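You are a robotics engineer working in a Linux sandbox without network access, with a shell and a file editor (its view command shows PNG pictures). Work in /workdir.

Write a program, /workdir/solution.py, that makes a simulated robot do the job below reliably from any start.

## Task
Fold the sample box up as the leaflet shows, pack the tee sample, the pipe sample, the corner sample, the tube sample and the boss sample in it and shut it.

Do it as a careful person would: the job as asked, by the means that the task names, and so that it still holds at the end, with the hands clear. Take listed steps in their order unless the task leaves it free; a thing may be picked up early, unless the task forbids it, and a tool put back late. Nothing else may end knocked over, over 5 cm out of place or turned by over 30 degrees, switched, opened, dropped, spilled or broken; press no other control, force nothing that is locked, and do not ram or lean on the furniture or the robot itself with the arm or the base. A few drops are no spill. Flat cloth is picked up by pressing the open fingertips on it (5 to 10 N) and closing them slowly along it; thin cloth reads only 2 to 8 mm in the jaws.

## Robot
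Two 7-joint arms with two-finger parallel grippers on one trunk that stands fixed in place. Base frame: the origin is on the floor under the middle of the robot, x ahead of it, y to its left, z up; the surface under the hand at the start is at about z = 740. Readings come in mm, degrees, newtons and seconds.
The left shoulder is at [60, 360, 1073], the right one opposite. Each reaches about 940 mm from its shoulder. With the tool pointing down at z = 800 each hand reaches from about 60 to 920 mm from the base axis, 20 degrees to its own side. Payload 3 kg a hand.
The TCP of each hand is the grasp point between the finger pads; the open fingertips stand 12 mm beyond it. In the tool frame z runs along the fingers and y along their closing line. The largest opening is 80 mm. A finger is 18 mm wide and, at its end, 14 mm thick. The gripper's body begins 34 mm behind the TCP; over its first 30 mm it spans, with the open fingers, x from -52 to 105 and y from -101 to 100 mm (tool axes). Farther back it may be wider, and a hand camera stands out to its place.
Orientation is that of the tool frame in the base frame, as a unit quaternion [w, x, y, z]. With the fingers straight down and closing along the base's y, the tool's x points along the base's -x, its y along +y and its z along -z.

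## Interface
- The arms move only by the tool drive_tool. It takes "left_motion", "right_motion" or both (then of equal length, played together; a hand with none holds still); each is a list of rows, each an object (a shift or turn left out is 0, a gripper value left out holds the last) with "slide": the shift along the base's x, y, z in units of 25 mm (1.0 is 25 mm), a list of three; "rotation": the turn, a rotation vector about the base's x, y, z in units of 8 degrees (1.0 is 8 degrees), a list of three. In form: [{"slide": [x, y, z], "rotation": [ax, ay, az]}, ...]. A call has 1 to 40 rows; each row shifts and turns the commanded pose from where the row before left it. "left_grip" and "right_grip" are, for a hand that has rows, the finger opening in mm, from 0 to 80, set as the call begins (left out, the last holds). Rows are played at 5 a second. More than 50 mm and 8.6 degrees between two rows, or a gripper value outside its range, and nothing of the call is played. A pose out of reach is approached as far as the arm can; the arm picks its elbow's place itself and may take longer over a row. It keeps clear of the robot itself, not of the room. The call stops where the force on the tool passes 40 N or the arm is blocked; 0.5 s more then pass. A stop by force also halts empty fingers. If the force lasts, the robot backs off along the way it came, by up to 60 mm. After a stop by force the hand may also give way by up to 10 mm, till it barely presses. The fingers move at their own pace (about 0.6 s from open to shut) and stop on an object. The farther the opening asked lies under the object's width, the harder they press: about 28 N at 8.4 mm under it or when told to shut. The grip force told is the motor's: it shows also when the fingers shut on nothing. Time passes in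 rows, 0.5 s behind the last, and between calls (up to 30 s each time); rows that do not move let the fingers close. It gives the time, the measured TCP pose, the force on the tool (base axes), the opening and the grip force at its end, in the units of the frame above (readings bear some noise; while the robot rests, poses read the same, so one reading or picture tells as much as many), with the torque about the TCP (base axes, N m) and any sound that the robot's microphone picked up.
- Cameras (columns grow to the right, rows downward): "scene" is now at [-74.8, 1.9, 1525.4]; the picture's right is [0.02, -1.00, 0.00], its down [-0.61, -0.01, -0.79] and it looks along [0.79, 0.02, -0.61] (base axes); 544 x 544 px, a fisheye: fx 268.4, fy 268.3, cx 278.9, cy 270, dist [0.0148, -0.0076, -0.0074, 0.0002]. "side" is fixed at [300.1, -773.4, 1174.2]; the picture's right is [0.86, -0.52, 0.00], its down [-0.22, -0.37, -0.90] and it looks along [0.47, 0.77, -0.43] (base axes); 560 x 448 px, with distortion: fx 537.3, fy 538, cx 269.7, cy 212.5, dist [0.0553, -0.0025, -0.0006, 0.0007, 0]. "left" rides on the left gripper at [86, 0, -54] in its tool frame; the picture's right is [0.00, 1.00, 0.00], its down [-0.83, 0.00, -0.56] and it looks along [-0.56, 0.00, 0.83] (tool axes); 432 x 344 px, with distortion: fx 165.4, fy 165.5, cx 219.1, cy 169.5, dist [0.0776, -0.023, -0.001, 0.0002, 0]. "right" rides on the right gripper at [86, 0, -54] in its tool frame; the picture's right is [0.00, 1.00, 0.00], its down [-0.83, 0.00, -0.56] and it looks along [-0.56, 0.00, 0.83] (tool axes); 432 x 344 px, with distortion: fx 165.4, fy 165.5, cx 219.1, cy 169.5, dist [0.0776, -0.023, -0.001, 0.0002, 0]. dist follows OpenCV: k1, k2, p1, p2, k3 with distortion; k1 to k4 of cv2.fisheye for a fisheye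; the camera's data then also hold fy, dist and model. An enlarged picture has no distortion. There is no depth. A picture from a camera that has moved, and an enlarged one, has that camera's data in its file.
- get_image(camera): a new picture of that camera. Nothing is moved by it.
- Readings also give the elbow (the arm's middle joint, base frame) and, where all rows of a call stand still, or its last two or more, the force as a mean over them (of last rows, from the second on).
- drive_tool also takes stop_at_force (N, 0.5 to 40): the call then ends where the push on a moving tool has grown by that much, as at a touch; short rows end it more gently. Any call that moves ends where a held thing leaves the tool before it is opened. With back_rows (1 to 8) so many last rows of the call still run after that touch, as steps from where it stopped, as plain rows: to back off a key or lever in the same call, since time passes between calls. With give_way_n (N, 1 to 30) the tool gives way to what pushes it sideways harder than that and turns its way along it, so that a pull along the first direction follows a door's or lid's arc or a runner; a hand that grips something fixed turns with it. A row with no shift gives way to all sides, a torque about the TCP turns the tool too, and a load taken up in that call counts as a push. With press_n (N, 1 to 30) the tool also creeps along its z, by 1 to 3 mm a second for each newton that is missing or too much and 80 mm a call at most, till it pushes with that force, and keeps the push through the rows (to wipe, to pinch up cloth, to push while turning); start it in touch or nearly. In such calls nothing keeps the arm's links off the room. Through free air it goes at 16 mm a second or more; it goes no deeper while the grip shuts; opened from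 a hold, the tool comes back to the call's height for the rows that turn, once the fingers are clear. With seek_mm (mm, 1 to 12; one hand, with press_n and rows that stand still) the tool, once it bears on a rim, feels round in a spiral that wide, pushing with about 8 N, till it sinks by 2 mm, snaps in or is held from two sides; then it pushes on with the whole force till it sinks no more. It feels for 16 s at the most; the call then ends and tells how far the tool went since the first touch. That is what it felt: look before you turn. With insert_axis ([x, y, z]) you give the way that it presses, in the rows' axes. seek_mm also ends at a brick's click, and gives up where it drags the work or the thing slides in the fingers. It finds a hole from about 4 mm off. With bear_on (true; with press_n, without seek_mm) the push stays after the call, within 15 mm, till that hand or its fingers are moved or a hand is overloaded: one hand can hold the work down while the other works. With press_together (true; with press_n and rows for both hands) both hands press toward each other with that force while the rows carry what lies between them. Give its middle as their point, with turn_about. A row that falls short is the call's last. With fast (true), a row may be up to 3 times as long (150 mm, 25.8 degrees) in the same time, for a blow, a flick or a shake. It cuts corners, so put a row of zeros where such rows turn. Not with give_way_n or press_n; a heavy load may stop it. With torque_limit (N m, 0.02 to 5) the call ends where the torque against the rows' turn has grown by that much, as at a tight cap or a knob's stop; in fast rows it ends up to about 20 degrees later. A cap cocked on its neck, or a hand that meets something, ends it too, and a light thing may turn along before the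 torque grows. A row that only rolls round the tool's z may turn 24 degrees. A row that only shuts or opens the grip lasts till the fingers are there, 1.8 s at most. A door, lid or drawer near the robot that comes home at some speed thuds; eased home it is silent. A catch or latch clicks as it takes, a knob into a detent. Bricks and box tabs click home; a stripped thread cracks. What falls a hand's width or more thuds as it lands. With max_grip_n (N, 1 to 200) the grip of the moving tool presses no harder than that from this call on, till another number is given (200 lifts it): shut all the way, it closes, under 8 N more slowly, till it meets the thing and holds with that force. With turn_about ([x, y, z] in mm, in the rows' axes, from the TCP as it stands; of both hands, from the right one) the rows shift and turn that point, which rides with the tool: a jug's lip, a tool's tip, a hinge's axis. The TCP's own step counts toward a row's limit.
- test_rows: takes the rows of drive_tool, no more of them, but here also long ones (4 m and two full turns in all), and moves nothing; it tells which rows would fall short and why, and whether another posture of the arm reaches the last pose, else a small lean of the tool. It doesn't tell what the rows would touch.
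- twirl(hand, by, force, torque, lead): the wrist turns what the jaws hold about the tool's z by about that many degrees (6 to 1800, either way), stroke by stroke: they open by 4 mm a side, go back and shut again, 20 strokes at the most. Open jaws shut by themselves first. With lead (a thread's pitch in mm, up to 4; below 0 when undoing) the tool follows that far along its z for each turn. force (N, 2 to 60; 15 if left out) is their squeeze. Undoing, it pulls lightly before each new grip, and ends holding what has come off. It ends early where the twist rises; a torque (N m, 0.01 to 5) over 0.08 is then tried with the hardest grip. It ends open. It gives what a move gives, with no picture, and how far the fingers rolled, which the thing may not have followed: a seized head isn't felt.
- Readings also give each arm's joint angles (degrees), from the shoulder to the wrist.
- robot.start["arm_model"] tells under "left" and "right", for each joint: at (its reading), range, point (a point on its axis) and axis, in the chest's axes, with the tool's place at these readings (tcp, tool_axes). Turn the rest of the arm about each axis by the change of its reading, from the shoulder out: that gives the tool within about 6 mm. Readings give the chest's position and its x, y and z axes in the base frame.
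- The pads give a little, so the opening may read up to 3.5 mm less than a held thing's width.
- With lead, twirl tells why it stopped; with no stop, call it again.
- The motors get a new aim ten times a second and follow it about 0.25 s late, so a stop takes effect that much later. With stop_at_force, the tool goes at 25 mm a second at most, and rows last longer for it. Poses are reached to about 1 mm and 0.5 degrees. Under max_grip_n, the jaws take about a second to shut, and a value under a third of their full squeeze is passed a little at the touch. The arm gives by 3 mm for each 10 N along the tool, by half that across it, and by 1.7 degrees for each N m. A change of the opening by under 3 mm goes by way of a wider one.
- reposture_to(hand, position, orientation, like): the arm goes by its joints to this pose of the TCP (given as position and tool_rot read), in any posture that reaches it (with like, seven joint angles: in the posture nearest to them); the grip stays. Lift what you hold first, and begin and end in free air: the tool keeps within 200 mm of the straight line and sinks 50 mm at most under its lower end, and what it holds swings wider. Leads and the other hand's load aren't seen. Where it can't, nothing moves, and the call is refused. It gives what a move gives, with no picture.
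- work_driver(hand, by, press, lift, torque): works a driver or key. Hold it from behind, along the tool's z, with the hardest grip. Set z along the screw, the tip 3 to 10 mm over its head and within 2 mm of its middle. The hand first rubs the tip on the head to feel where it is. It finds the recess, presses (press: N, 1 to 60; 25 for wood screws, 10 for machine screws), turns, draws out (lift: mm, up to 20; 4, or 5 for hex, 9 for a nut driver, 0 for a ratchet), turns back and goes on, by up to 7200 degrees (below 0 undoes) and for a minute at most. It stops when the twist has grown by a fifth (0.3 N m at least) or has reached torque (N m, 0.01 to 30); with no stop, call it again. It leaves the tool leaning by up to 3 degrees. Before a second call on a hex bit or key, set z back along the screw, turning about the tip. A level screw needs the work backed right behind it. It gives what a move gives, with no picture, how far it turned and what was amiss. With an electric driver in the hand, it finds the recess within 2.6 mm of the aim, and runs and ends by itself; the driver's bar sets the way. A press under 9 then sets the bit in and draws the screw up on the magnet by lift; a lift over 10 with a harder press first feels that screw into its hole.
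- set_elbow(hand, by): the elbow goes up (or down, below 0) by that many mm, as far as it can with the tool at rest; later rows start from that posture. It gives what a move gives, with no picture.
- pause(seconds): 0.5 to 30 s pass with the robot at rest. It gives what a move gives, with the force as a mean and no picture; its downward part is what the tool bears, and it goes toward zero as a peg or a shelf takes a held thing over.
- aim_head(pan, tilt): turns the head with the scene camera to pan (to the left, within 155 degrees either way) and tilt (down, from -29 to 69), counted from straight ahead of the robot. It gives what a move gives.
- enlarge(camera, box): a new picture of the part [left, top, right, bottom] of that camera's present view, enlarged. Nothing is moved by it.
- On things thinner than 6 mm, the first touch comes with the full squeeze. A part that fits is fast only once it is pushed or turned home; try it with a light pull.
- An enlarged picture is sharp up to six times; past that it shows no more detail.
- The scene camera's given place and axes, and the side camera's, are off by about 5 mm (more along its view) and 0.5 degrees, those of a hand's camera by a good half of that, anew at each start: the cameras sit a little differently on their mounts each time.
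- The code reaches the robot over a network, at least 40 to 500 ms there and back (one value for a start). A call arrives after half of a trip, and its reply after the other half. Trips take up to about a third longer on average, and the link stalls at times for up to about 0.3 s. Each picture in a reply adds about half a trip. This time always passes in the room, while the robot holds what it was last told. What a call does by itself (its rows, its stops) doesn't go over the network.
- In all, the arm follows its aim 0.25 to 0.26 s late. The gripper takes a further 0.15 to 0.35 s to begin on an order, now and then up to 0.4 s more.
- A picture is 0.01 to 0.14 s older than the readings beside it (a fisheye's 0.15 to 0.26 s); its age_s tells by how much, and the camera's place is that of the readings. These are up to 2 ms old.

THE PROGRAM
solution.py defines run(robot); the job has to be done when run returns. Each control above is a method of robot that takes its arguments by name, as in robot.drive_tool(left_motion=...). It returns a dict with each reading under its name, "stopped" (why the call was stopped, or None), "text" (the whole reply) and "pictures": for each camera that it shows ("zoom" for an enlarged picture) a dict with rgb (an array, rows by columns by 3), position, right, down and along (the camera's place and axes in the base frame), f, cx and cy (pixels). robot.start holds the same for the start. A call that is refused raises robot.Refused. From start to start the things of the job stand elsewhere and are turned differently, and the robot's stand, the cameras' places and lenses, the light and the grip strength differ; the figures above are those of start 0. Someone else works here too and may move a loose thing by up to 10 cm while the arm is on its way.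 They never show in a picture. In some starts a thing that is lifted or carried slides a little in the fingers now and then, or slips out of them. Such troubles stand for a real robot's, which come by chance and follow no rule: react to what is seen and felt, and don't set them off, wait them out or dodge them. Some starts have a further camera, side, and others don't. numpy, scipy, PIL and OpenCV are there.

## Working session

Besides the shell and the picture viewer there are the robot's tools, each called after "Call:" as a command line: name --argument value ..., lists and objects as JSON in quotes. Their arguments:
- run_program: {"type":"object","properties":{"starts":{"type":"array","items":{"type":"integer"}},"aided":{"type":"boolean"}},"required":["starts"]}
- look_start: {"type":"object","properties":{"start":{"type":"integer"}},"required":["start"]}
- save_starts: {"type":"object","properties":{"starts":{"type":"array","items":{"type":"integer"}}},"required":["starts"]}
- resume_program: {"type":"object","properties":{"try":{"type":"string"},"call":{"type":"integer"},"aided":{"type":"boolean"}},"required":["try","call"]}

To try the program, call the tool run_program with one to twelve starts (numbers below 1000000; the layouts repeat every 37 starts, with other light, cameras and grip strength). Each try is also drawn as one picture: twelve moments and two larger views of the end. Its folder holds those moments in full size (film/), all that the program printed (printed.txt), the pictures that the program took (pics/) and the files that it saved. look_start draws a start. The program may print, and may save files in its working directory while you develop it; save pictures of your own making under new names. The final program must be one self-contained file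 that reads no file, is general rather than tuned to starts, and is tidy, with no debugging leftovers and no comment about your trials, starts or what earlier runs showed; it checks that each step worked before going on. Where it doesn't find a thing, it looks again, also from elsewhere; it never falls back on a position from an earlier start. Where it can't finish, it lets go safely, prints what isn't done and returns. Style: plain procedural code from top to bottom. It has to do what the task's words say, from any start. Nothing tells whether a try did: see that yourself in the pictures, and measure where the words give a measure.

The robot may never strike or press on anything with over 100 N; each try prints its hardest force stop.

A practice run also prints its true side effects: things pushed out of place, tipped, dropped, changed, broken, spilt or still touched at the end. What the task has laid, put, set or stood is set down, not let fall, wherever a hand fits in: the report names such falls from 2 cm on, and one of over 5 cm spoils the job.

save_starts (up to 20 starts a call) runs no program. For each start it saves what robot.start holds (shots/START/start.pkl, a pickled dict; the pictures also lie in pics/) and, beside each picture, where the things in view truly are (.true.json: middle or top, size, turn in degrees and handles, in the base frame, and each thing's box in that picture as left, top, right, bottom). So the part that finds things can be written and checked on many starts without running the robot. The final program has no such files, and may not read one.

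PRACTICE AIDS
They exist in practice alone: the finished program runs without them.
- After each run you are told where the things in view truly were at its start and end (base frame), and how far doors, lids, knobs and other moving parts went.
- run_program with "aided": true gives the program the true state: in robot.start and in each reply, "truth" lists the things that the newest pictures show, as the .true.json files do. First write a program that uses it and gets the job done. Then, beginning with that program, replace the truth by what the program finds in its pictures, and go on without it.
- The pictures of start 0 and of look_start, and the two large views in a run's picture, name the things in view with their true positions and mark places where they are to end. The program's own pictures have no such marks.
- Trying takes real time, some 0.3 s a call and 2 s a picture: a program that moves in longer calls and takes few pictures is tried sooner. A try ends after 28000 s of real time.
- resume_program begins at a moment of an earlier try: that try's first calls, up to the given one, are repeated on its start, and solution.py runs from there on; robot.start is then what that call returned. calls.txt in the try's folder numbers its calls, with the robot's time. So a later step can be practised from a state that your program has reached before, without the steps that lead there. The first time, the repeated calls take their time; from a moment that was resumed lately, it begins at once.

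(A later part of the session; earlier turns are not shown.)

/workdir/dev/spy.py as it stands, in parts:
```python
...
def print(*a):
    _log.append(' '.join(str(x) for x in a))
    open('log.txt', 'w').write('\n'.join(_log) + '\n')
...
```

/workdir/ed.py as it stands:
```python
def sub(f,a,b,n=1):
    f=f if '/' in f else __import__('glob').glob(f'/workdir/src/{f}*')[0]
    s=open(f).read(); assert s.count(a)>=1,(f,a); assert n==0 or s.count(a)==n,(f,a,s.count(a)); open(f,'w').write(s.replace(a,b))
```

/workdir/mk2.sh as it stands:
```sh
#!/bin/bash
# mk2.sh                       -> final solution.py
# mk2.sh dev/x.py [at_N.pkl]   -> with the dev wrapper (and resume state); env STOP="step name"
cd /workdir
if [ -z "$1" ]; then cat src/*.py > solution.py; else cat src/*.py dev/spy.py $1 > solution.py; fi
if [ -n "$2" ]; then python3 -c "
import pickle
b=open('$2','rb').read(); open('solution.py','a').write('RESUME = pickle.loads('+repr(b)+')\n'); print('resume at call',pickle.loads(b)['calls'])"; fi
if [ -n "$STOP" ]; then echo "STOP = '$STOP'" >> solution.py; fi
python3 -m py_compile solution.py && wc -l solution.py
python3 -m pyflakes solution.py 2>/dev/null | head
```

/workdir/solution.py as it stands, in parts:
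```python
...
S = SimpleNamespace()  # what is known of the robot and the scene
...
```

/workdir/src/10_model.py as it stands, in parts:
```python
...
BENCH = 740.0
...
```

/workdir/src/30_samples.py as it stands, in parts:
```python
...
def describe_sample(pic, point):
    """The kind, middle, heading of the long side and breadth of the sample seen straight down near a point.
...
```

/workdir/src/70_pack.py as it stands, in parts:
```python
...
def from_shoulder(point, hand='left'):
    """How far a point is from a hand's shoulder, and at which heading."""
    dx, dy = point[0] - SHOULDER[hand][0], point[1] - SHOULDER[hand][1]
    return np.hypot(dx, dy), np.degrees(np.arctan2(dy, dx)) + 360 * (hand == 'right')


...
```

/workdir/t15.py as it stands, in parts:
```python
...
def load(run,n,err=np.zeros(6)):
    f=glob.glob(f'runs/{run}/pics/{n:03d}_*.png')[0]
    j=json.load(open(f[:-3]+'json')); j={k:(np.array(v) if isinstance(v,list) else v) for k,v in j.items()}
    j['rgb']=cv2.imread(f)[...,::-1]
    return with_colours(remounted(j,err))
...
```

```bash
cd /workdir && python3 - <<'E'
from ed import sub
sub('50', "places = (-210, 0, 140) if 'far front ear' in loose else (-210, 0)\n", "places = (-210, 0, 140) if 'far front ear' in loose else (-210, 0)  # the front ears show best from close by\n")
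sub('90', "    S.box, S.folds, S.clicks, S.surveyed = np.array([600.0, 0, 0]), {}, 0, False\n", "    S.box = np.array([600.0, 0, 0])  # only sets the perspective in which the blank is searched for\n    S.folds, S.clicks, S.surveyed = {}, 0, False\n")
E
./mk2.sh && awk 'length>120' solution.py; python3 mock.py 2 | tail -2; cp solution.py old/solution_073.py; md5sum solution.py
```

```text
1187 solution.py
The box is folded, packed and shut.
mock time 18
be341fbb8d4364d5136b07b0e228360e  solution.py
```

Call:
run_program --starts '[123,124,125,126,127,128,129,130,131,132,133,134]'

```text
start 123: the program ran to its end; ended at 1162 s after 494 calls; force stops 0; side effects: none; picture: runs/073_start123/film.png
truly, at the start (base frame, mm): sample box middle [548.0, -118.0, 741.0], turned -177.0 degrees; tee sample middle [617.0, 182.0, 755.0], turned -72.0 degrees; sample box inside top [548.0, -119.0, 743.0], turned -177.0 degrees; pipe sample middle [503.0, 157.0, 755.0], turned 164.0 degrees; corner sample middle [608.0, 102.0, 755.0], turned 145.0 degrees; tube sample middle [712.0, 199.0, 755.0], turned 164.0 degrees; boss sample middle [488.0, 276.0, 754.0], turned -97.0 degrees; sample box left side middle [665.0, -111.0, 741.0], turned to 0.0 degrees (shut 90.0, open 0.0); sample box back wall middle [554.0, -225.0, 741.0], turned to -0.0 degrees (shut 90.0, open 0.0); sample box front wall middle [542.0, -11.0, 741.0], turned to -0.0 degrees (shut 90.0, open 0.0); sample box right side middle [431.0, -125.0, 741.0], turned to 0.0 degrees (shut 90.0, open 0.0); sample box left back ear middle [671.0, -217.0, 741.0], turned to 0.0 degrees (shut 90.0, open 0.0); sample box wall top middle [540.0, 18.0, 741.0], turned to -0.0 degrees (shut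 90.0, open 0.0); sample box left front ear middle [659.0, -4.0, 741.0], turned to -0.0 degrees (shut 90.0, open 0.0); sample box right back ear middle [438.0, -231.0, 741.0], turned to 0.0 degrees (shut 90.0, open 0.0); sample box inner wall middle [538.0, 47.0, 741.0], turned to -0.0 degrees (shut 90.0, open 0.0)
truly, at the end (base frame, mm): sample box middle [504.0, 20.0, 741.0], turned -179.0 degrees; tee sample middle [452.0, 49.0, 758.0], turned -89.0 degrees; sample box inside top [504.0, 19.0, 743.0], turned -179.0 degrees; pipe sample middle [533.0, -12.0, 758.0], turned 117.0 degrees; corner sample middle [568.0, 49.0, 758.0], turned 91.0 degrees; tube sample middle [472.0, -12.0, 758.0], turned 91.0 degrees; boss sample middle [499.0, 50.0, 757.0], turned -89.0 degrees
truly, parts that move: sample box left side turns from 90 (shut) to 0 (open) degrees: 0 at the start, 0 to 142.9 on the way, 89.9 at the end; sample box back wall turns from 90 (shut) to 0 (open) degrees: -0 at the start, -2 to 90.5 on the way, 87.5 at the end; sample box front wall turns from 90 (shut) to 0 (open) degrees: -0 at the start, -0.7 to 90.7 on the way, 89.5 at the end; sample box right side turns from 90 (shut) to 0 (open) degrees: 0 at the start, 0 to 143.9 on the way, 89.2 at the end; sample box left back ear turns from 90 (shut) to 0 (open) degrees: 0 at the start, -18.3 to 155 on the way, 89.5 at the end; sample box wall top turns from 90 (shut) to 0 (open) degrees: -0 at the start, -0.2 to 97.3 on the way, 82.4 at the end; sample box left front ear turns from 90 (shut) to 0 (open) degrees: -0 at the start, -18.4 to 154.4 on the way, 89.6 at the end; sample box right back ear turns from 90 (shut) to 0 (open) degrees: 0 at the start, -21.4 to 155.6 on the way, 89.6 at the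 end
packing the samples: stopped in row 12 (left hand): the held thing left the tool; the commanded pose is now the measured one
packing the samples: stopped in row 8 (left hand): the held thing left the tool; the commanded pose is now the measured one
shutting the lid: stopped in row 11 (right hand): the held thing left the tool; the commanded pose is now the measured one
The box is folded, packed and shut.

start 124: the program ran to its end; ended at 1089 s after 497 calls; force stops 0; side effects: none; picture: runs/073_start124/film.png
truly, at the start (base frame, mm): sample box middle [682.0, -104.0, 741.0], turned 173.0 degrees; tee sample middle [880.0, 73.0, 755.0], turned -157.0 degrees; sample box inside top [682.0, -105.0, 743.0], turned 173.0 degrees; pipe sample middle [562.0, 97.0, 755.0], turned -139.0 degrees; corner sample middle [676.0, 116.0, 755.0], turned -156.0 degrees; tube sample middle [753.0, 271.0, 755.0], turned 127.0 degrees; boss sample middle [873.0, 242.0, 754.0], turned 118.0 degrees; sample box right side middle [566.0, -89.0, 741.0], turned to 0.0 degrees (shut 90.0, open 0.0); sample box right back ear middle [553.0, -195.0, 741.0], turned to 0.0 degrees (shut 90.0, open 0.0); sample box right front ear middle [580.0, 17.0, 741.0], turned to -0.0 degrees (shut 90.0, open 0.0); sample box back wall middle [669.0, -210.0, 741.0], turned to -0.0 degrees (shut 90.0, open 0.0); sample box right lid wing middle [551.0, -301.0, 741.0], turned to 0.0 degrees (shut 90.0, open 0.0); sample box front wall middle [696.0, 3.0, 741.0], turned to -0.0 degrees (shut 90.0, open 0.0); sample box wall top middle [699.0, 32.0, 741.0], turned to -0.0 degrees (shut 90.0, open 0.0); sample box lid middle [657.0, -311.0, 741.0], turned to 0.0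 degrees (shut 90.0, open 0.0); sample box inner wall middle [703.0, 60.0, 741.0], turned to -0.0 degrees (shut 90.0, open 0.0)
truly, at the end (base frame, mm): sample box middle [604.0, 21.0, 741.0], turned -180.0 degrees; tee sample middle [552.0, 51.0, 758.0], turned -89.0 degrees; sample box inside top [604.0, 19.0, 743.0], turned -180.0 degrees; pipe sample middle [634.0, -11.0, 758.0], turned -141.0 degrees; corner sample middle [640.0, 48.0, 758.0], turned -89.0 degrees; tube sample middle [573.0, -12.0, 758.0], turned 91.0 degrees; boss sample middle [599.0, 49.0, 757.0], turned 91.0 degrees
truly, parts that move: sample box right side turns from 90 (shut) to 0 (open) degrees: 0 at the start, 0 to 143.4 on the way, 89.2 at the end; sample box right back ear turns from 90 (shut) to 0 (open) degrees: 0 at the start, -19.8 to 155.6 on the way, 89.5 at the end; sample box right front ear turns from 90 (shut) to 0 (open) degrees: -0 at the start, -19.9 to 155.1 on the way, 89.6 at the end; sample box back wall turns from 90 (shut) to 0 (open) degrees: -0 at the start, -1 to 90.5 on the way, 87.5 at the end; sample box right lid wing turns from 90 (shut) to 0 (open) degrees: 0 at the start, 0 to 159.9 on the way, 92.3 at the end; sample box front wall turns from 90 (shut) to 0 (open) degrees: -0 at the start, -1.2 to 90.8 on the way, 89.5 at the end; sample box wall top turns from 90 (shut) to 0 (open) degrees: -0 at the start, -0.2 to 96.5 on the way, 81.2 at the end; sample box lid turns from 90 (shut) to 0 (open) degrees: 0 at the start, -0.8 to 92 on the way, 92 at the end
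packing the samples: stopped in row 1 (left hand): the held thing left the tool; the commanded pose is now the measured one
The box is folded, packed and shut.

start 125: the program ran to its end; ended at 1058 s after 458 calls; force stops 0; side effects: none; picture: runs/073_start125/film.png
truly, at the start (base frame, mm): sample box middle [587.0, -118.0, 741.0], turned -162.0 degrees; tee sample middle [718.0, 178.0, 755.0], turned -36.0 degrees; sample box inside top [588.0, -120.0, 743.0], turned -162.0 degrees; pipe sample middle [811.0, 135.0, 755.0], turned 124.0 degrees; corner sample middle [529.0, 205.0, 755.0], turned 63.0 degrees; tube sample middle [751.0, 275.0, 755.0], turned -120.0 degrees; boss sample middle [593.0, 268.0, 754.0], turned 174.0 degrees; sample box back wall middle [621.0, -220.0, 741.0], turned to -0.0 degrees (shut 90.0, open 0.0); sample box right side middle [476.0, -155.0, 741.0], turned to 0.0 degrees (shut 90.0, open 0.0); sample box front wall middle [554.0, -16.0, 741.0], turned to -0.0 degrees (shut 90.0, open 0.0); sample box left side middle [699.0, -81.0, 741.0], turned to 0.0 degrees (shut 90.0, open 0.0); sample box right back ear middle [510.0, -256.0, 741.0], turned to 0.0 degrees (shut 90.0, open 0.0); sample box wall top middle [545.0, 11.0, 741.0], turned to -0.0 degrees (shut 90.0, open 0.0); sample box inner wall middle [536.0, 38.0, 741.0], turned to -0.0 degrees (shut 90.0, open 0.0); sample box left back ear middle [732.0, -183.0, 741.0], turned to 0.0 degrees (shut 90.0, open 0.0); sample box right front ear middle [443.0, -53.0, 741.0], turned to -0.0 degrees (shut 90.0, open 0.0)
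truly, at the end (base frame, mm): sample box middle [555.0, 21.0, 741.0], turned -179.0 degrees; tee sample middle [502.0, 51.0, 758.0], turned -89.0 degrees; sample box inside top [555.0, 19.0, 743.0], turned -179.0 degrees; pipe sample middle [583.0, -8.0, 758.0], turned 54.0 degrees; corner sample middle [617.0, 52.0, 758.0], turned 91.0 degrees; tube sample middle [522.0, -10.0, 758.0], turned -89.0 degrees; boss sample middle [548.0, 48.0, 757.0], turned -179.0 degrees
truly, parts that move: sample box back wall turns from 90 (shut) to 0 (open) degrees: -0 at the start, -0.6 to 90.5 on the way, 87.5 at the end; sample box right side turns from 90 (shut) to 0 (open) degrees: 0 at the start, 0 to 141.2 on the way, 89.3 at the end; sample box front wall turns from 90 (shut) to 0 (open) degrees: -0 at the start, -2.2 to 90.9 on the way, 89.5 at the end; sample box left side turns from 90 (shut) to 0 (open) degrees: 0 at the start, 0 to 143.5 on the way, 90.3 at the end; sample box right back ear turns from 90 (shut) to 0 (open) degrees: 0 at the start, -13.7 to 155.6 on the way, 89.7 at the end; sample box wall top turns from 90 (shut) to 0 (open) degrees: -0 at the start, -0.2 to 92.3 on the way, 79.9 at the end; sample box inner wall turns from 90 (shut) to 0 (open) degrees: -0 at the start, -0 to 110.1 on the way, 99.2 at the end; sample box left back ear turns from 90 (shut) to 0 (open) degrees: 0 at the start, -20 to 154.1 on the way, 89.5 at the end
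making room: stopped in row 1 (left hand): the held thing left the tool; the commanded pose is now the measured one
The box is folded, packed and shut.

start 126: the program ran to its end; ended at 1171 s after 482 calls; force stops 0; side effects: none; picture: runs/073_start126/film.png
truly, at the start (base frame, mm): sample box middle [662.0, -192.0, 741.0], turned 141.0 degrees; tee sample middle [595.0, 211.0, 755.0], turned -94.0 degrees; sample box inside top [661.0, -193.0, 743.0], turned 141.0 degrees; pipe sample middle [513.0, 76.0, 755.0], turned -84.0 degrees; corner sample middle [669.0, 78.0, 755.0], turned -74.0 degrees; tube sample middle [685.0, 195.0, 755.0], turned -173.0 degrees; boss sample middle [826.0, 99.0, 754.0], turned 95.0 degrees; sample box right back ear middle [504.0, -201.0, 741.0], turned to 0.0 degrees (shut 90.0, open 0.0); sample box right side middle [572.0, -118.0, 741.0], turned to 0.0 degrees (shut 90.0, open 0.0); sample box right lid wing middle [446.0, -289.0, 741.0], turned to 0.0 degrees (shut 90.0, open 0.0); sample box back wall middle [595.0, -275.0, 741.0], turned to -0.0 degrees (shut 90.0, open 0.0); sample box lid middle [530.0, -354.0, 741.0], turned to 0.0 degrees (shut 90.0, open 0.0); sample box right front ear middle [640.0, -34.0, 741.0], turned to -0.0 degrees (shut 90.0, open 0.0); sample box left back ear middle [686.0, -348.0, 741.0], turned to 0.0 degrees (shut 90.0, open 0.0); sample box front wall middle [730.0, -109.0, 741.0], turned to -0.0 degrees (shut 90.0, open 0.0); sample box lid flap middle [469.0, -429.0, 741.0], turned to 0.0 degrees (shut 90.0, open 0.0)
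truly, at the end (base frame, mm): sample box middle [553.0, 21.0, 741.0], turned -179.0 degrees; tee sample middle [502.0, 51.0, 758.0], turned -89.0 degrees; sample box inside top [553.0, 19.0, 743.0], turned -179.0 degrees; pipe sample middle [583.0, -7.0, 758.0], turned -128.0 degrees; corner sample middle [589.0, 56.0, 758.0], turned -89.0 degrees; tube sample middle [522.0, -7.0, 758.0], turned -89.0 degrees; boss sample middle [548.0, 52.0, 757.0], turned 91.0 degrees
truly, parts that move: sample box right back ear turns from 90 (shut) to 0 (open) degrees: 0 at the start, -21.6 to 154.9 on the way, 89.6 at the end; sample box right side turns from 90 (shut) to 0 (open) degrees: 0 at the start, 0 to 144 on the way, 89.4 at the end; sample box right lid wing turns from 90 (shut) to 0 (open) degrees: 0 at the start, 0 to 157.4 on the way, 90.6 at the end; sample box back wall turns from 90 (shut) to 0 (open) degrees: -0 at the start, -2.3 to 90.5 on the way, 87.6 at the end; sample box lid turns from 90 (shut) to 0 (open) degrees: 0 at the start, -0.8 to 93.3 on the way, 93.3 at the end; sample box right front ear turns from 90 (shut) to 0 (open) degrees: -0 at the start, -21.6 to 155.5 on the way, 89.6 at the end; sample box left back ear turns from 90 (shut) to 0 (open) degrees: 0 at the start, -18 to 153.6 on the way, 89.5 at the end; sample box front wall turns from 90 (shut) to 0 (open) degrees: -0 at the start, -0.1 to 90.8 on the way, 89.5 at the end
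making room: stopped in row 1 (left hand): the held thing left the tool; the commanded pose is now the measured one
The box is folded, packed and shut.

start 127: the program ran to its end; ended at 1135 s after 509 calls; force stops 0; side effects: none; picture: runs/073_start127/film.png
truly, at the start (base frame, mm): sample box middle [683.0, -81.0, 741.0], turned 179.0 degrees; tee sample middle [676.0, 309.0, 755.0], turned 104.0 degrees; sample box inside top [683.0, -83.0, 743.0], turned 179.0 degrees; pipe sample middle [850.0, 211.0, 755.0], turned -125.0 degrees; corner sample middle [562.0, 132.0, 755.0], turned -41.0 degrees; tube sample middle [729.0, 175.0, 755.0], turned -31.0 degrees; boss sample middle [792.0, 287.0, 754.0], turned 61.0 degrees; sample box right side middle [566.0, -79.0, 741.0], turned to 0.0 degrees (shut 90.0, open 0.0); sample box right back ear middle [564.0, -186.0, 741.0], turned to 0.0 degrees (shut 90.0, open 0.0); sample box right front ear middle [568.0, 28.0, 741.0], turned to -0.0 degrees (shut 90.0, open 0.0); sample box back wall middle [681.0, -188.0, 741.0], turned to -0.0 degrees (shut 90.0, open 0.0); sample box right lid wing middle [573.0, -292.0, 741.0], turned to 0.0 degrees (shut 90.0, open 0.0); sample box front wall middle [685.0, 26.0, 741.0], turned to -0.0 degrees (shut 90.0, open 0.0); sample box lid middle [680.0, -290.0, 741.0], turned to 0.0 degrees (shut 90.0, open 0.0); sample box wall top middle [685.0, 55.0, 741.0], turned to -0.0 degrees (shut 90.0, open 0.0); sample box inner wall middle [686.0, 84.0, 741.0], turned to -0.0 degrees (shut 90.0, open 0.0)
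truly, at the end (base frame, mm): sample box middle [554.0, 19.0, 741.0], turned -180.0 degrees; tee sample middle [502.0, 48.0, 758.0], turned 90.0 degrees; sample box inside top [554.0, 17.0, 743.0], turned -180.0 degrees; pipe sample middle [583.0, -12.0, 764.0], turned 90.0 degrees; corner sample middle [589.0, 48.0, 758.0], turned -90.0 degrees; tube sample middle [523.0, -12.0, 758.0], turned -89.0 degrees; boss sample middle [549.0, 50.0, 757.0], turned 90.0 degrees
truly, parts that move: sample box right side turns from 90 (shut) to 0 (open) degrees: 0 at the start, 0 to 140.8 on the way, 89.3 at the end; sample box right back ear turns from 90 (shut) to 0 (open) degrees: 0 at the start, -12.9 to 154.9 on the way, 89.7 at the end; sample box right front ear turns from 90 (shut) to 0 (open) degrees: -0 at the start, -13 to 154.8 on the way, 89.6 at the end; sample box back wall turns from 90 (shut) to 0 (open) degrees: -0 at the start, -0.8 to 90.5 on the way, 87.6 at the end; sample box right lid wing turns from 90 (shut) to 0 (open) degrees: 0 at the start, 0 to 160.6 on the way, 93.1 at the end; sample box front wall turns from 90 (shut) to 0 (open) degrees: -0 at the start, -2.7 to 90.8 on the way, 89.6 at the end; sample box lid turns from 90 (shut) to 0 (open) degrees: 0 at the start, -0.9 to 92.9 on the way, 92.9 at the end; sample box wall top turns from 90 (shut) to 0 (open) degrees: -0 at the start, -0.1 to 97 on the way, 78.5 at the end
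packing the samples: stopped in row 9 (left hand): the held thing left the tool; the commanded pose is now the measured one
packing the samples: the left jaws read 1.4 mm
packing the samples: no sample lies there
The box is folded, packed and shut.

start 128: the program ran to its end; ended at 1273 s after 616 calls; force stops 0; side effects: none; picture: runs/073_start128/film.png
truly, at the start (base frame, mm): sample box middle [707.0, -116.0, 741.0], turned 172.0 degrees; tee sample middle [773.0, 227.0, 755.0], turned 0.0 degrees; sample box inside top [707.0, -118.0, 743.0], turned 172.0 degrees; pipe sample middle [550.0, 197.0, 755.0], turned 164.0 degrees; corner sample middle [566.0, 82.0, 755.0], turned 87.0 degrees; tube sample middle [635.0, 238.0, 755.0], turned 126.0 degrees; boss sample middle [895.0, 109.0, 754.0], turned -42.0 degrees; sample box right side middle [591.0, -100.0, 741.0], turned to 0.0 degrees (shut 90.0, open 0.0); sample box right back ear middle [576.0, -205.0, 741.0], turned to 0.0 degrees (shut 90.0, open 0.0); sample box back wall middle [692.0, -223.0, 741.0], turned to -0.0 degrees (shut 90.0, open 0.0); sample box right front ear middle [607.0, 7.0, 741.0], turned to -0.0 degrees (shut 90.0, open 0.0); sample box right lid wing middle [571.0, -312.0, 741.0], turned to 0.0 degrees (shut 90.0, open 0.0); sample box lid middle [677.0, -324.0, 741.0], turned to 0.0 degrees (shut 90.0, open 0.0); sample box front wall middle [722.0, -10.0, 741.0], turned to -0.0 degrees (shut 90.0, open 0.0); sample box wall top middle [726.0, 18.0, 741.0], turned to -0.0 degrees (shut 90.0, open 0.0); sample box left side middle [823.0, -133.0, 741.0], turned to 0.0 degrees (shut 90.0, open 0.0)
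truly, at the end (base frame, mm): sample box middle [584.0, 19.0, 741.0], turned -180.0 degrees; tee sample middle [533.0, 49.0, 758.0], turned 90.0 degrees; sample box inside top [584.0, 18.0, 743.0], turned -180.0 degrees; pipe sample middle [615.0, -11.0, 758.0], turned -152.0 degrees; corner sample middle [648.0, 49.0, 758.0], turned 91.0 degrees; tube sample middle [554.0, -13.0, 758.0], turned 90.0 degrees; boss sample middle [931.0, 60.0, 754.0], turned -38.0 degrees; sample box wall top middle [584.0, 98.0, 793.0], turned to 81.1 degrees (shut 90.0, open 0.0); sample box left back ear middle [647.0, -59.0, 767.0], turned to 90.1 degrees (shut 90.0, open 0.0); sample box inner wall middle [584.0, 94.0, 768.0], turned to 98.0 degrees (shut 90.0, open 0.0); sample box right back ear middle [521.0, -59.0, 768.0], turned to 90.7 degrees (shut 90.0, open 0.0); sample box left side middle [676.0, 20.0, 767.0], turned to 90.3 degrees (shut 90.0, open 0.0); sample box right side middle [492.0, 19.0, 767.0], turned to 88.9 degrees (shut 90.0, open 0.0); sample box front wall middle [584.0, 101.0, 767.0], turned to 89.5 degrees (shut 90.0, open 0.0); sample box left front ear middle [646.0, 98.0, 767.0], turned to 89.6 degrees (shut 90.0, open 0.0); sample box right front ear middle [521.0, 98.0, 768.0], turned to 89.6 degrees (shut 90.0, open 0.0)
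truly, parts that move: sample box right side turns from 90 (shut) to 0 (open) degrees: 0 at the start, 0 to 142.4 on the way, 88.9 at the end; sample box right back ear turns from 90 (shut) to 0 (open) degrees: 0 at the start, -17.1 to 155.7 on the way, 90.7 at the end; sample box back wall turns from 90 (shut) to 0 (open) degrees: -0 at the start, -0.2 to 8.9 on the way, 0 at the end; sample box right front ear turns from 90 (shut) to 0 (open) degrees: -0 at the start, -17.2 to 155.6 on the way, 89.6 at the end; sample box right lid wing turns from 90 (shut) to 0 (open) degrees: 0 at the start, 0 to 0.1 on the way, 0.1 at the end; sample box lid turns from 90 (shut) to 0 (open) degrees: 0 at the start, 0 to 0.8 on the way, -0 at the end; sample box front wall turns from 90 (shut) to 0 (open) degrees: -0 at the start, -2.1 to 90.8 on the way, 89.5 at the end; sample box wall top turns from 90 (shut) to 0 (open) degrees: -0 at the start, -0.1 to 97.5 on the way, 81.1 at the end
making room: the left jaws read 0.2 mm
making room: stopped in row 5 (left hand): the held thing left the tool; the commanded pose is now the measured one
packing the samples: stopped in row 15 (left hand): the held thing left the tool; the commanded pose is now the measured one
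packing the samples: stopped in row 12 (left hand): the held thing left the tool; the commanded pose is now the measured one
packing the samples: the left jaws read 0.1 mm
packing the samples: the left jaws read 0.0 mm
packing the samples: the left jaws read 0.0 mm
packing the samples: a sample is not to be seen
packing the samples: a sample is not to be seen
packing the samples: a sample is not to be seen
packing the samples: the left jaws read 0.0 mm
packing the samples: a sample is not to be seen
Not done: packing the samples, and the steps after it.

start 129: the program ran to its end; ended at 1030 s after 469 calls; force stops 0; side effects: none; picture: runs/073_start129/film.png
truly, at the start (base frame, mm): sample box middle [605.0, -189.0, 741.0], turned -176.0 degrees; tee sample middle [737.0, 184.0, 755.0], turned -167.0 degrees; sample box inside top [605.0, -191.0, 743.0], turned -176.0 degrees; pipe sample middle [447.0, 176.0, 755.0], turned 78.0 degrees; corner sample middle [764.0, 32.0, 755.0], turned 83.0 degrees; tube sample middle [558.0, 180.0, 755.0], turned 51.0 degrees; boss sample middle [663.0, 248.0, 754.0], turned -128.0 degrees; sample box right side middle [488.0, -197.0, 741.0], turned to 0.0 degrees (shut 90.0, open 0.0); sample box right back ear middle [495.0, -304.0, 741.0], turned to 0.0 degrees (shut 90.0, open 0.0); sample box right front ear middle [481.0, -90.0, 741.0], turned to -0.0 degrees (shut 90.0, open 0.0); sample box back wall middle [612.0, -296.0, 741.0], turned to -0.0 degrees (shut 90.0, open 0.0); sample box front wall middle [598.0, -82.0, 741.0], turned to -0.0 degrees (shut 90.0, open 0.0); sample box wall top middle [596.0, -54.0, 741.0], turned to -0.0 degrees (shut 90.0, open 0.0); sample box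 right lid wing middle [512.0, -408.0, 741.0], turned to 0.0 degrees (shut 90.0, open 0.0); sample box inner wall middle [594.0, -25.0, 741.0], turned to -0.0 degrees (shut 90.0, open 0.0); sample box lid middle [619.0, -398.0, 741.0], turned to 0.0 degrees (shut 90.0, open 0.0)
truly, at the end (base frame, mm): sample box middle [503.0, 19.0, 741.0], turned -179.0 degrees; tee sample middle [450.0, 48.0, 758.0], turned -90.0 degrees; sample box inside top [503.0, 18.0, 743.0], turned -179.0 degrees; pipe sample middle [534.0, -11.0, 758.0], turned 46.0 degrees; corner sample middle [566.0, 49.0, 758.0], turned 91.0 degrees; tube sample middle [470.0, -12.0, 758.0], turned 91.0 degrees; boss sample middle [497.0, 47.0, 757.0], turned -90.0 degrees
truly, parts that move: sample box right side turns from 90 (shut) to 0 (open) degrees: 0 at the start, 0 to 141.6 on the way, 89.3 at the end; sample box right back ear turns from 90 (shut) to 0 (open) degrees: 0 at the start, -14.5 to 155.1 on the way, 89.6 at the end; sample box right front ear turns from 90 (shut) to 0 (open) degrees: -0 at the start, -14.5 to 155 on the way, 89.6 at the end; sample box back wall turns from 90 (shut) to 0 (open) degrees: -0 at the start, -0.6 to 90.5 on the way, 87.5 at the end; sample box front wall turns from 90 (shut) to 0 (open) degrees: -0 at the start, -0 to 90.7 on the way, 89.5 at the end; sample box wall top turns from 90 (shut) to 0 (open) degrees: -0 at the start, -0.1 to 97.7 on the way, 80.5 at the end; sample box right lid wing turns from 90 (shut) to 0 (open) degrees: 0 at the start, 0 to 159.5 on the way, 91.7 at the end; sample box inner wall turns from 90 (shut) to 0 (open) degrees: -0 at the start, -0 to 109.3 on the way, 98.6 at the end
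The box is folded, packed and shut.

start 130: the program ran to its end; ended at 1070 s after 488 calls; force stops 0; side effects: none; picture: runs/073_start130/film.png
truly, at the start (base frame, mm): sample box middle [682.0, -244.0, 741.0], turned -174.0 degrees; tee sample middle [603.0, -13.0, 755.0], turned 98.0 degrees; sample box inside top [682.0, -245.0, 743.0], turned -174.0 degrees; pipe sample middle [512.0, 22.0, 755.0], turned -78.0 degrees; corner sample middle [730.0, 76.0, 755.0], turned -74.0 degrees; tube sample middle [575.0, 93.0, 755.0], turned 11.0 degrees; boss sample middle [760.0, 2.0, 754.0], turned -92.0 degrees; sample box right side middle [565.0, -255.0, 741.0], turned to 0.0 degrees (shut 90.0, open 0.0); sample box right front ear middle [555.0, -148.0, 741.0], turned to -0.0 degrees (shut 90.0, open 0.0); sample box right back ear middle [576.0, -361.0, 741.0], turned to 0.0 degrees (shut 90.0, open 0.0); sample box front wall middle [672.0, -137.0, 741.0], turned to -0.0 degrees (shut 90.0, open 0.0); sample box back wall middle [692.0, -350.0, 741.0], turned to -0.0 degrees (shut 90.0, open 0.0); sample box wall top middle [669.0, -108.0, 741.0], turned to -0.0 degrees (shut 90.0, open 0.0); sample box right lid wing middle [596.0, -465.0, 741.0], turned to 0.0 degrees (shut 90.0, open 0.0); sample box inner wall middle [666.0, -80.0, 741.0], turned to -0.0 degrees (shut 90.0, open 0.0); sample box lid middle [702.0, -452.0, 741.0], turned to 0.0 degrees (shut 90.0, open 0.0)
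truly, at the end (base frame, mm): sample box middle [554.0, 21.0, 741.0], turned -179.0 degrees; tee sample middle [502.0, 50.0, 758.0], turned 91.0 degrees; sample box inside top [554.0, 19.0, 743.0], turned -179.0 degrees; pipe sample middle [584.0, -9.0, 758.0], turned -117.0 degrees; corner sample middle [590.0, 49.0, 758.0], turned -89.0 degrees; tube sample middle [522.0, -11.0, 758.0], turned 91.0 degrees; boss sample middle [548.0, 49.0, 757.0], turned -88.0 degrees
truly, parts that move: sample box right side turns from 90 (shut) to 0 (open) degrees: 0 at the start, 0 to 144 on the way, 89.2 at the end; sample box right front ear turns from 90 (shut) to 0 (open) degrees: -0 at the start, -21.4 to 155.8 on the way, 89.6 at the end; sample box right back ear turns from 90 (shut) to 0 (open) degrees: 0 at the start, -21.4 to 155.2 on the way, 89.5 at the end; sample box front wall turns from 90 (shut) to 0 (open) degrees: -0 at the start, -0.3 to 90.8 on the way, 89.5 at the end; sample box back wall turns from 90 (shut) to 0 (open) degrees: -0 at the start, -1.5 to 90.5 on the way, 87.4 at the end; sample box wall top turns from 90 (shut) to 0 (open) degrees: -0 at the start, -0.2 to 97.7 on the way, 81.1 at the end; sample box right lid wing turns from 90 (shut) to 0 (open) degrees: 0 at the start, 0 to 158.1 on the way, 91.2 at the end; sample box inner wall turns from 90 (shut) to 0 (open) degrees: -0 at the start, -0 to 109.9 on the way, 98 at the end
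The box is folded, packed and shut.

start 131: the program ran to its end; ended at 1078 s after 476 calls; force stops 0; side effects: none; picture: runs/073_start131/film.png
truly, at the start (base frame, mm): sample box middle [580.0, -201.0, 741.0], turned 153.0 degrees; tee sample middle [737.0, -18.0, 755.0], turned 22.0 degrees; sample box inside top [579.0, -203.0, 743.0], turned 153.0 degrees; pipe sample middle [576.0, 127.0, 755.0], turned 105.0 degrees; corner sample middle [482.0, 172.0, 755.0], turned 61.0 degrees; tube sample middle [768.0, 178.0, 755.0], turned -16.0 degrees; boss sample middle [455.0, 17.0, 754.0], turned -137.0 degrees; sample box back wall middle [532.0, -297.0, 741.0], turned to -0.0 degrees (shut 90.0, open 0.0); sample box right front ear middle [523.0, -53.0, 741.0], turned to -0.0 degrees (shut 90.0, open 0.0); sample box lid middle [486.0, -388.0, 741.0], turned to 0.0 degrees (shut 90.0, open 0.0); sample box left back ear middle [636.0, -349.0, 741.0], turned to 0.0 degrees (shut 90.0, open 0.0); sample box right back ear middle [427.0, -244.0, 741.0], turned to 0.0 degrees (shut 90.0, open 0.0); sample box left lid wing middle [580.0, -439.0, 741.0], turned to 0.0 degrees (shut 90.0, open 0.0); sample box left side middle [684.0, -254.0, 741.0], turned to 0.0 degrees (shut 90.0, open 0.0); sample box right lid wing middle [389.0, -343.0, 741.0], turned to 0.0 degrees (shut 90.0, open 0.0); sample box right side middle [475.0, -149.0, 741.0], turned to 0.0 degrees (shut 90.0, open 0.0)
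truly, at the end (base frame, mm): sample box middle [504.0, 20.0, 741.0], turned -179.0 degrees; tee sample middle [452.0, 45.0, 758.0], turned -89.0 degrees; sample box inside top [505.0, 18.0, 743.0], turned -179.0 degrees; pipe sample middle [535.0, -12.0, 758.0], turned -144.0 degrees; corner sample middle [568.0, 49.0, 758.0], turned 92.0 degrees; tube sample middle [473.0, -9.0, 758.0], turned -89.0 degrees; boss sample middle [498.0, 45.0, 757.0], turned -89.0 degrees
truly, parts that move: sample box back wall turns from 90 (shut) to 0 (open) degrees: -0 at the start, -1.4 to 90.5 on the way, 87.6 at the end; sample box right front ear turns from 90 (shut) to 0 (open) degrees: -0 at the start, -21.3 to 153.5 on the way, 89.6 at the end; sample box lid turns from 90 (shut) to 0 (open) degrees: 0 at the start, -1 to 93.1 on the way, 93.1 at the end; sample box left back ear turns from 90 (shut) to 0 (open) degrees: 0 at the start, -17.5 to 154.9 on the way, 89.5 at the end; sample box right back ear turns from 90 (shut) to 0 (open) degrees: 0 at the start, -21.3 to 155.6 on the way, 89.7 at the end; sample box left lid wing turns from 90 (shut) to 0 (open) degrees: 0 at the start, 0 to 165.8 on the way, 90.1 at the end; sample box left side turns from 90 (shut) to 0 (open) degrees: 0 at the start, 0 to 142.6 on the way, 90.3 at the end; sample box right lid wing turns from 90 (shut) to 0 (open) degrees: 0 at the start, 0 to 157.9 on the way, 90.8 at the end
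making room: stopped in row 5 (left hand): the held thing left the tool; the commanded pose is now the measured one
The box is folded, packed and shut.

start 132: the program ran to its end; ended at 1080 s after 479 calls; force stops 0; side effects: none; picture: runs/073_start132/film.png
truly, at the start (base frame, mm): sample box middle [646.0, -227.0, 741.0], turned 168.0 degrees; tee sample middle [794.0, 65.0, 755.0], turned 122.0 degrees; sample box inside top [646.0, -229.0, 743.0], turned 168.0 degrees; pipe sample middle [499.0, 87.0, 755.0], turned -149.0 degrees; corner sample middle [716.0, 203.0, 755.0], turned 94.0 degrees; tube sample middle [694.0, 47.0, 755.0], turned -105.0 degrees; boss sample middle [469.0, 158.0, 754.0], turned -179.0 degrees; sample box back wall middle [624.0, -332.0, 741.0], turned to -0.0 degrees (shut 90.0, open 0.0); sample box right side middle [531.0, -203.0, 741.0], turned to 0.0 degrees (shut 90.0, open 0.0); sample box left side middle [761.0, -251.0, 741.0], turned to 0.0 degrees (shut 90.0, open 0.0); sample box front wall middle [668.0, -122.0, 741.0], turned to -0.0 degrees (shut 90.0, open 0.0); sample box right back ear middle [509.0, -307.0, 741.0], turned to 0.0 degrees (shut 90.0, open 0.0); sample box left back ear middle [738.0, -356.0, 741.0], turned to 0.0 degrees (shut 90.0, open 0.0); sample box wall top middle [674.0, -94.0, 741.0], turned to -0.0 degrees (shut 90.0, open 0.0); sample box right front ear middle [554.0, -98.0, 741.0], turned to -0.0 degrees (shut 90.0, open 0.0); sample box left front ear middle [783.0, -146.0, 741.0], turned to -0.0 degrees (shut 90.0, open 0.0)
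truly, at the end (base frame, mm): sample box middle [504.0, 22.0, 741.0], turned -179.0 degrees; tee sample middle [450.0, 51.0, 758.0], turned 91.0 degrees; sample box inside top [504.0, 20.0, 743.0], turned -179.0 degrees; pipe sample middle [532.0, -7.0, 758.0], turned -177.0 degrees; corner sample middle [567.0, 53.0, 758.0], turned 92.0 degrees; tube sample middle [472.0, -10.0, 758.0], turned -89.0 degrees; boss sample middle [498.0, 50.0, 757.0], turned -179.0 degrees
truly, parts that move: sample box back wall turns from 90 (shut) to 0 (open) degrees: -0 at the start, -1.8 to 90.5 on the way, 87.5 at the end; sample box right side turns from 90 (shut) to 0 (open) degrees: 0 at the start, 0 to 141.3 on the way, 89.3 at the end; sample box left side turns from 90 (shut) to 0 (open) degrees: 0 at the start, 0 to 143.1 on the way, 90 at the end; sample box front wall turns from 90 (shut) to 0 (open) degrees: -0 at the start, -0 to 90.6 on the way, 89.5 at the end; sample box right back ear turns from 90 (shut) to 0 (open) degrees: 0 at the start, -13.9 to 154.6 on the way, 89.6 at the end; sample box left back ear turns from 90 (shut) to 0 (open) degrees: 0 at the start, -18.8 to 154.9 on the way, 89.5 at the end; sample box wall top turns from 90 (shut) to 0 (open) degrees: -0 at the start, -0.2 to 97.6 on the way, 82 at the end; sample box right front ear turns from 90 (shut) to 0 (open) degrees: -0 at the start, -13.9 to 154.8 on the way, 89.6 at the end
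The box is folded, packed and shut.

start 133: the program ran to its end; ended at 1260 s after 514 calls; force stops 0; side effects: none; picture: runs/073_start133/film.png
truly, at the start (base frame, mm): sample box middle [687.0, -266.0, 741.0], turned 155.0 degrees; tee sample middle [645.0, 32.0, 755.0], turned 86.0 degrees; sample box inside top [686.0, -268.0, 743.0], turned 155.0 degrees; pipe sample middle [745.0, 98.0, 755.0], turned 160.0 degrees; corner sample middle [749.0, -17.0, 755.0], turned 95.0 degrees; tube sample middle [528.0, -20.0, 755.0], turned 83.0 degrees; boss sample middle [828.0, 70.0, 754.0], turned 107.0 degrees; sample box right side middle [581.0, -216.0, 741.0], turned to 0.0 degrees (shut 90.0, open 0.0); sample box right back ear middle [535.0, -313.0, 741.0], turned to 0.0 degrees (shut 90.0, open 0.0); sample box back wall middle [641.0, -363.0, 741.0], turned to -0.0 degrees (shut 90.0, open 0.0); sample box right front ear middle [627.0, -119.0, 741.0], turned to -0.0 degrees (shut 90.0, open 0.0); sample box right lid wing middle [500.0, -413.0, 741.0], turned to 0.0 degrees (shut 90.0, open 0.0); sample box front wall middle [732.0, -169.0, 741.0], turned to -0.0 degrees (shut 90.0, open 0.0); sample box lid middle [597.0, -456.0, 741.0], turned to 0.0 degrees (shut 90.0, open 0.0); sample box wall top middle [745.0, -143.0, 741.0], turned to -0.0 degrees (shut 90.0, open 0.0); sample box left side middle [793.0, -316.0, 741.0], turned to 0.0 degrees (shut 90.0, open 0.0)
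truly, at the end (base frame, mm): sample box middle [554.0, 19.0, 741.0], turned -179.0 degrees; tee sample middle [502.0, 47.0, 758.0], turned 91.0 degrees; sample box inside top [554.0, 17.0, 743.0], turned -179.0 degrees; pipe sample middle [586.0, -13.0, 758.0], turned 162.0 degrees; corner sample middle [618.0, 50.0, 758.0], turned 91.0 degrees; tube sample middle [524.0, -11.0, 758.0], turned 91.0 degrees; boss sample middle [549.0, 47.0, 757.0], turned 91.0 degrees
truly, parts that move: sample box right side turns from 90 (shut) to 0 (open) degrees: 0 at the start, 0 to 141.7 on the way, 89.3 at the end; sample box right back ear turns from 90 (shut) to 0 (open) degrees: 0 at the start, -14.8 to 155.7 on the way, 89.7 at the end; sample box back wall turns from 90 (shut) to 0 (open) degrees: -0 at the start, -0.4 to 90.5 on the way, 87.5 at the end; sample box right front ear turns from 90 (shut) to 0 (open) degrees: -0 at the start, -14.8 to 154.6 on the way, 89.6 at the end; sample box right lid wing turns from 90 (shut) to 0 (open) degrees: 0 at the start, 0 to 159.8 on the way, 92.2 at the end; sample box front wall turns from 90 (shut) to 0 (open) degrees: -0 at the start, -1 to 91 on the way, 89.5 at the end; sample box lid turns from 90 (shut) to 0 (open) degrees: 0 at the start, -0.9 to 92.6 on the way, 92.6 at the end; sample box wall top turns from 90 (shut) to 0 (open) degrees: -0 at the start, -0.1 to 96.3 on the way, 79.6 at the end
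making room: stopped in row 10 (left hand): the held thing left the tool; the commanded pose is now the measured one
packing the samples: the left jaws read 0.1 mm
packing the samples: stopped in row 1 (left hand): the held thing left the tool; the commanded pose is now the measured one
The box is folded, packed and shut.

start 134: the program ran to its end; ended at 1109 s after 489 calls; force stops 2, the hardest at 40 N; side effects: none; picture: runs/073_start134/film.png
truly, at the start (base frame, mm): sample box middle [644.0, -185.0, 741.0], turned -166.0 degrees; tee sample middle [628.0, 46.0, 755.0], turned -54.0 degrees; sample box inside top [644.0, -187.0, 743.0], turned -166.0 degrees; pipe sample middle [621.0, 174.0, 755.0], turned 135.0 degrees; corner sample middle [715.0, 83.0, 755.0], turned -90.0 degrees; tube sample middle [483.0, 176.0, 755.0], turned -57.0 degrees; boss sample middle [518.0, 51.0, 754.0], turned 2.0 degrees; sample box right back ear middle [556.0, -316.0, 741.0], turned to 0.0 degrees (shut 90.0, open 0.0); sample box back wall middle [669.0, -289.0, 741.0], turned to -0.0 degrees (shut 90.0, open 0.0); sample box right side middle [530.0, -213.0, 741.0], turned to 0.0 degrees (shut 90.0, open 0.0); sample box right lid wing middle [591.0, -417.0, 741.0], turned to 0.0 degrees (shut 90.0, open 0.0); sample box lid middle [694.0, -388.0, 741.0], turned to 0.0 degrees (shut 90.0, open 0.0); sample box right front ear middle [505.0, -108.0, 741.0], turned to -0.0 degrees (shut 90.0, open 0.0); sample box front wall middle [618.0, -81.0, 741.0], turned to -0.0 degrees (shut 90.0, open 0.0); sample box left back ear middle [783.0, -261.0, 741.0], turned to 0.0 degrees (shut 90.0, open 0.0); sample box left side middle [758.0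, -157.0, 741.0], turned to 0.0 degrees (shut 90.0, open 0.0)
truly, at the end (base frame, mm): sample box middle [501.0, 23.0, 741.0], turned 180.0 degrees; tee sample middle [451.0, 51.0, 758.0], turned -90.0 degrees; sample box inside top [501.0, 21.0, 743.0], turned 180.0 degrees; pipe sample middle [532.0, -8.0, 758.0], turned -43.0 degrees; corner sample middle [538.0, 52.0, 758.0], turned -90.0 degrees; tube sample middle [471.0, -6.0, 758.0], turned -90.0 degrees; boss sample middle [497.0, 52.0, 757.0], turned 0.0 degrees
truly, parts that move: sample box right back ear turns from 90 (shut) to 0 (open) degrees: 0 at the start, -16.7 to 155.2 on the way, 89.6 at the end; sample box back wall turns from 90 (shut) to 0 (open) degrees: -0 at the start, -0.8 to 90.5 on the way, 87.5 at the end; sample box right side turns from 90 (shut) to 0 (open) degrees: 0 at the start, 0 to 142.2 on the way, 89.2 at the end; sample box right lid wing turns from 90 (shut) to 0 (open) degrees: 0 at the start, 0 to 159 on the way, 91.8 at the end; sample box lid turns from 90 (shut) to 0 (open) degrees: 0 at the start, -0.9 to 92 on the way, 92 at the end; sample box right front ear turns from 90 (shut) to 0 (open) degrees: -0 at the start, -16.7 to 154.8 on the way, 89.6 at the end; sample box front wall turns from 90 (shut) to 0 (open) degrees: -0 at the start, -0.8 to 90.8 on the way, 89.5 at the end; sample box left back ear turns from 90 (shut) to 0 (open) degrees: 0 at the start, -18.5 to 155.3 on the way, 89.5 at the end
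The box is folded, packed and shut.
```

```bash
cd /workdir; cat > t19.py <<'E'
from t15 import *
import os
R=sys.argv[1]; near=np.array(list(map(float,sys.argv[2:4])))
calls=[l.split() for l in open(f'runs/{R}/calls.txt')]
for f in sorted(glob.glob(f'runs/{R}/pics/*_zoom.png')):
    n=int(os.path.basename(f)[:3]); p=load(R,n)
    if p['position'][2]>1400: continue
    g=np.arange(-80,80,.5)
    o=p['position']+p['along']*(BENCH-p['position'][2])/p['along'][2]
    try: r=describe_sample(p,o[:2])
    except Trouble as e: r=e
    print(n,p['position'].round(),o[:2].round(),r if isinstance(r,Trouble) else (r[0],r[1].round(),round(r[2]),round(from_shoulder(r[1])[0])))
E
python3 t19.py 073_start128 900 100
```

```text
26 [870.  99. 916.] [822.  59.] no sample lies there
29 [892. 107. 915.] [845.  67.] ('pipe', array([893., 109.]), 138, 870)
46 [754. 214. 916.] [711. 168.] no sample lies there
49 [772. 226. 915.] [730. 180.] ('tee', array([767., 224.]), 180, 720)
72 [626. 223. 915.] [584. 206.] ('tube', array([632., 239.]), 126, 585)
75 [632. 238. 915.] [590. 220.] ('tube', array([632., 237.]), 126, 585)
93 [553.  70. 916.] [509.  61.] ('unknown', array([557.,  85.]), 90, 568)
96 [562.  83. 915.] [519.  73.] ('corner', array([561.,  83.]), 88, 573)
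120 [625. 223. 916.] [583. 206.] ('tube', array([630., 238.]), 126, 583)
123 [630. 237. 915.] [589. 219.] ('tube', array([630., 236.]), 127, 583)
147 [556. 188. 916.] [530. 152.] ('unknown', array([546., 192.]), 180, 514)
378 [542. 262. 916.] [535. 218.] ('tee', array([549., 265.]), 180, 499)
381 [550. 278. 916.] [542. 234.] ('tee', array([549., 272.]), 90, 497)
405 [623. 302. 914.] [590. 272.] ('pipe', array([561., 247.]), 90, 514)
428 [700. 260. 916.] [659. 213.] no sample lies there
431 [715. 274. 916.] [675. 227.] ('boss', array([714., 267.]), 90, 661)
453 [792. 266. 915.] [753. 218.] ('unknown', array([784., 264.]), 0, 731)
477 [915.  82. 916.] [867.  41.] ('unknown', array([914.,  62.]), 90, 905)
480 [928.  62. 916.] [879.  21.] ('unknown', array([907., -25.]), 180, 931)
500 [652. 158. 917.] [608. 127.] ('unknown', array([658., 168.]), 90, 628)
503 [665. 172. 916.] [620. 136.] ('corner', array([664., 171.]), 88, 633)
529 [588. 151. 916.] [546. 132.] ('tube', array([588., 161.]), 90, 565)
552 [916.  82. 915.] [869.  41.] ('unknown', array([915.,  61.]), 90, 906)
555 [928.  60. 916.] [880.  21.] ('unknown', array([908., -25.]), 0, 931)
573 [914.  84. 916.] [867.  44.] ('unknown', array([914.,  62.]), 90, 905)
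576 [928.  60. 916.] [880.  21.] ('unknown', array([908., -25.]), 0, 931)
636 [914.  83. 916.] [867.  42.] ('unknown', array([914.,  62.]), 90, 905)
639 [929.  61. 916.] [880.  21.] ('unknown', array([908., -24.]), 0, 931)<string>:310: RuntimeWarning: divide by zero encountered in divide
<string>:310: RuntimeWarning: invalid value encountered in divide
<string>:311: RuntimeWarning: invalid value encountered in subtract
```

View /workdir/runs/073_start128/film.png

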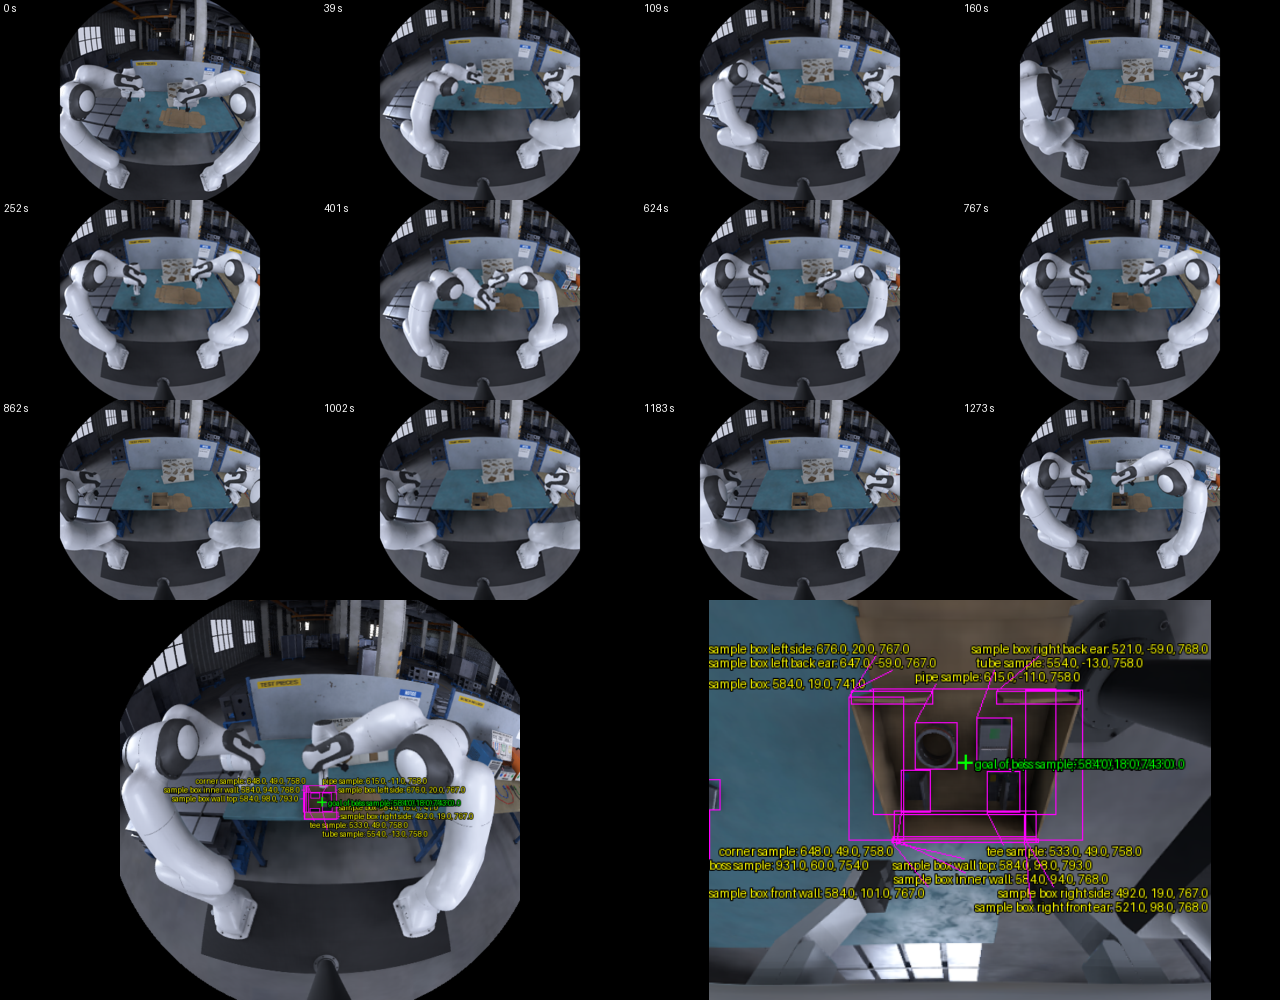

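```bash
cd /workdir && cat > ends.py <<'E'
import glob,sys
from PIL import Image,ImageDraw
runs=sorted(sum([glob.glob(f'runs/{r}_start*') for r in sys.argv[1:]],[])); w,h=330,300; cols=6
W=Image.new('RGB',(cols*w,h*((len(runs)+cols-1)//cols)))
for i,r in enumerate(runs):
    im=Image.open(sorted(glob.glob(r+'/pics/*_zoom.png'))[-1]).convert('RGB')
    im=im.crop((0,im.height//3,im.width*3//5,im.height*7//8)); k=min(w/im.width,h/im.height)
    im=im.resize((int(im.width*k),int(im.height*k)),Image.LANCZOS).point(lambda v:255*(v/255)**.75)
    ImageDraw.Draw(im).text((3,3),r[5:],fill=(255,255,0)); W.paste(im,(i%cols*w,i//cols*h))
W.save('pics/s.png')
E
python3 ends.py 073
```

```text
(no output)
```

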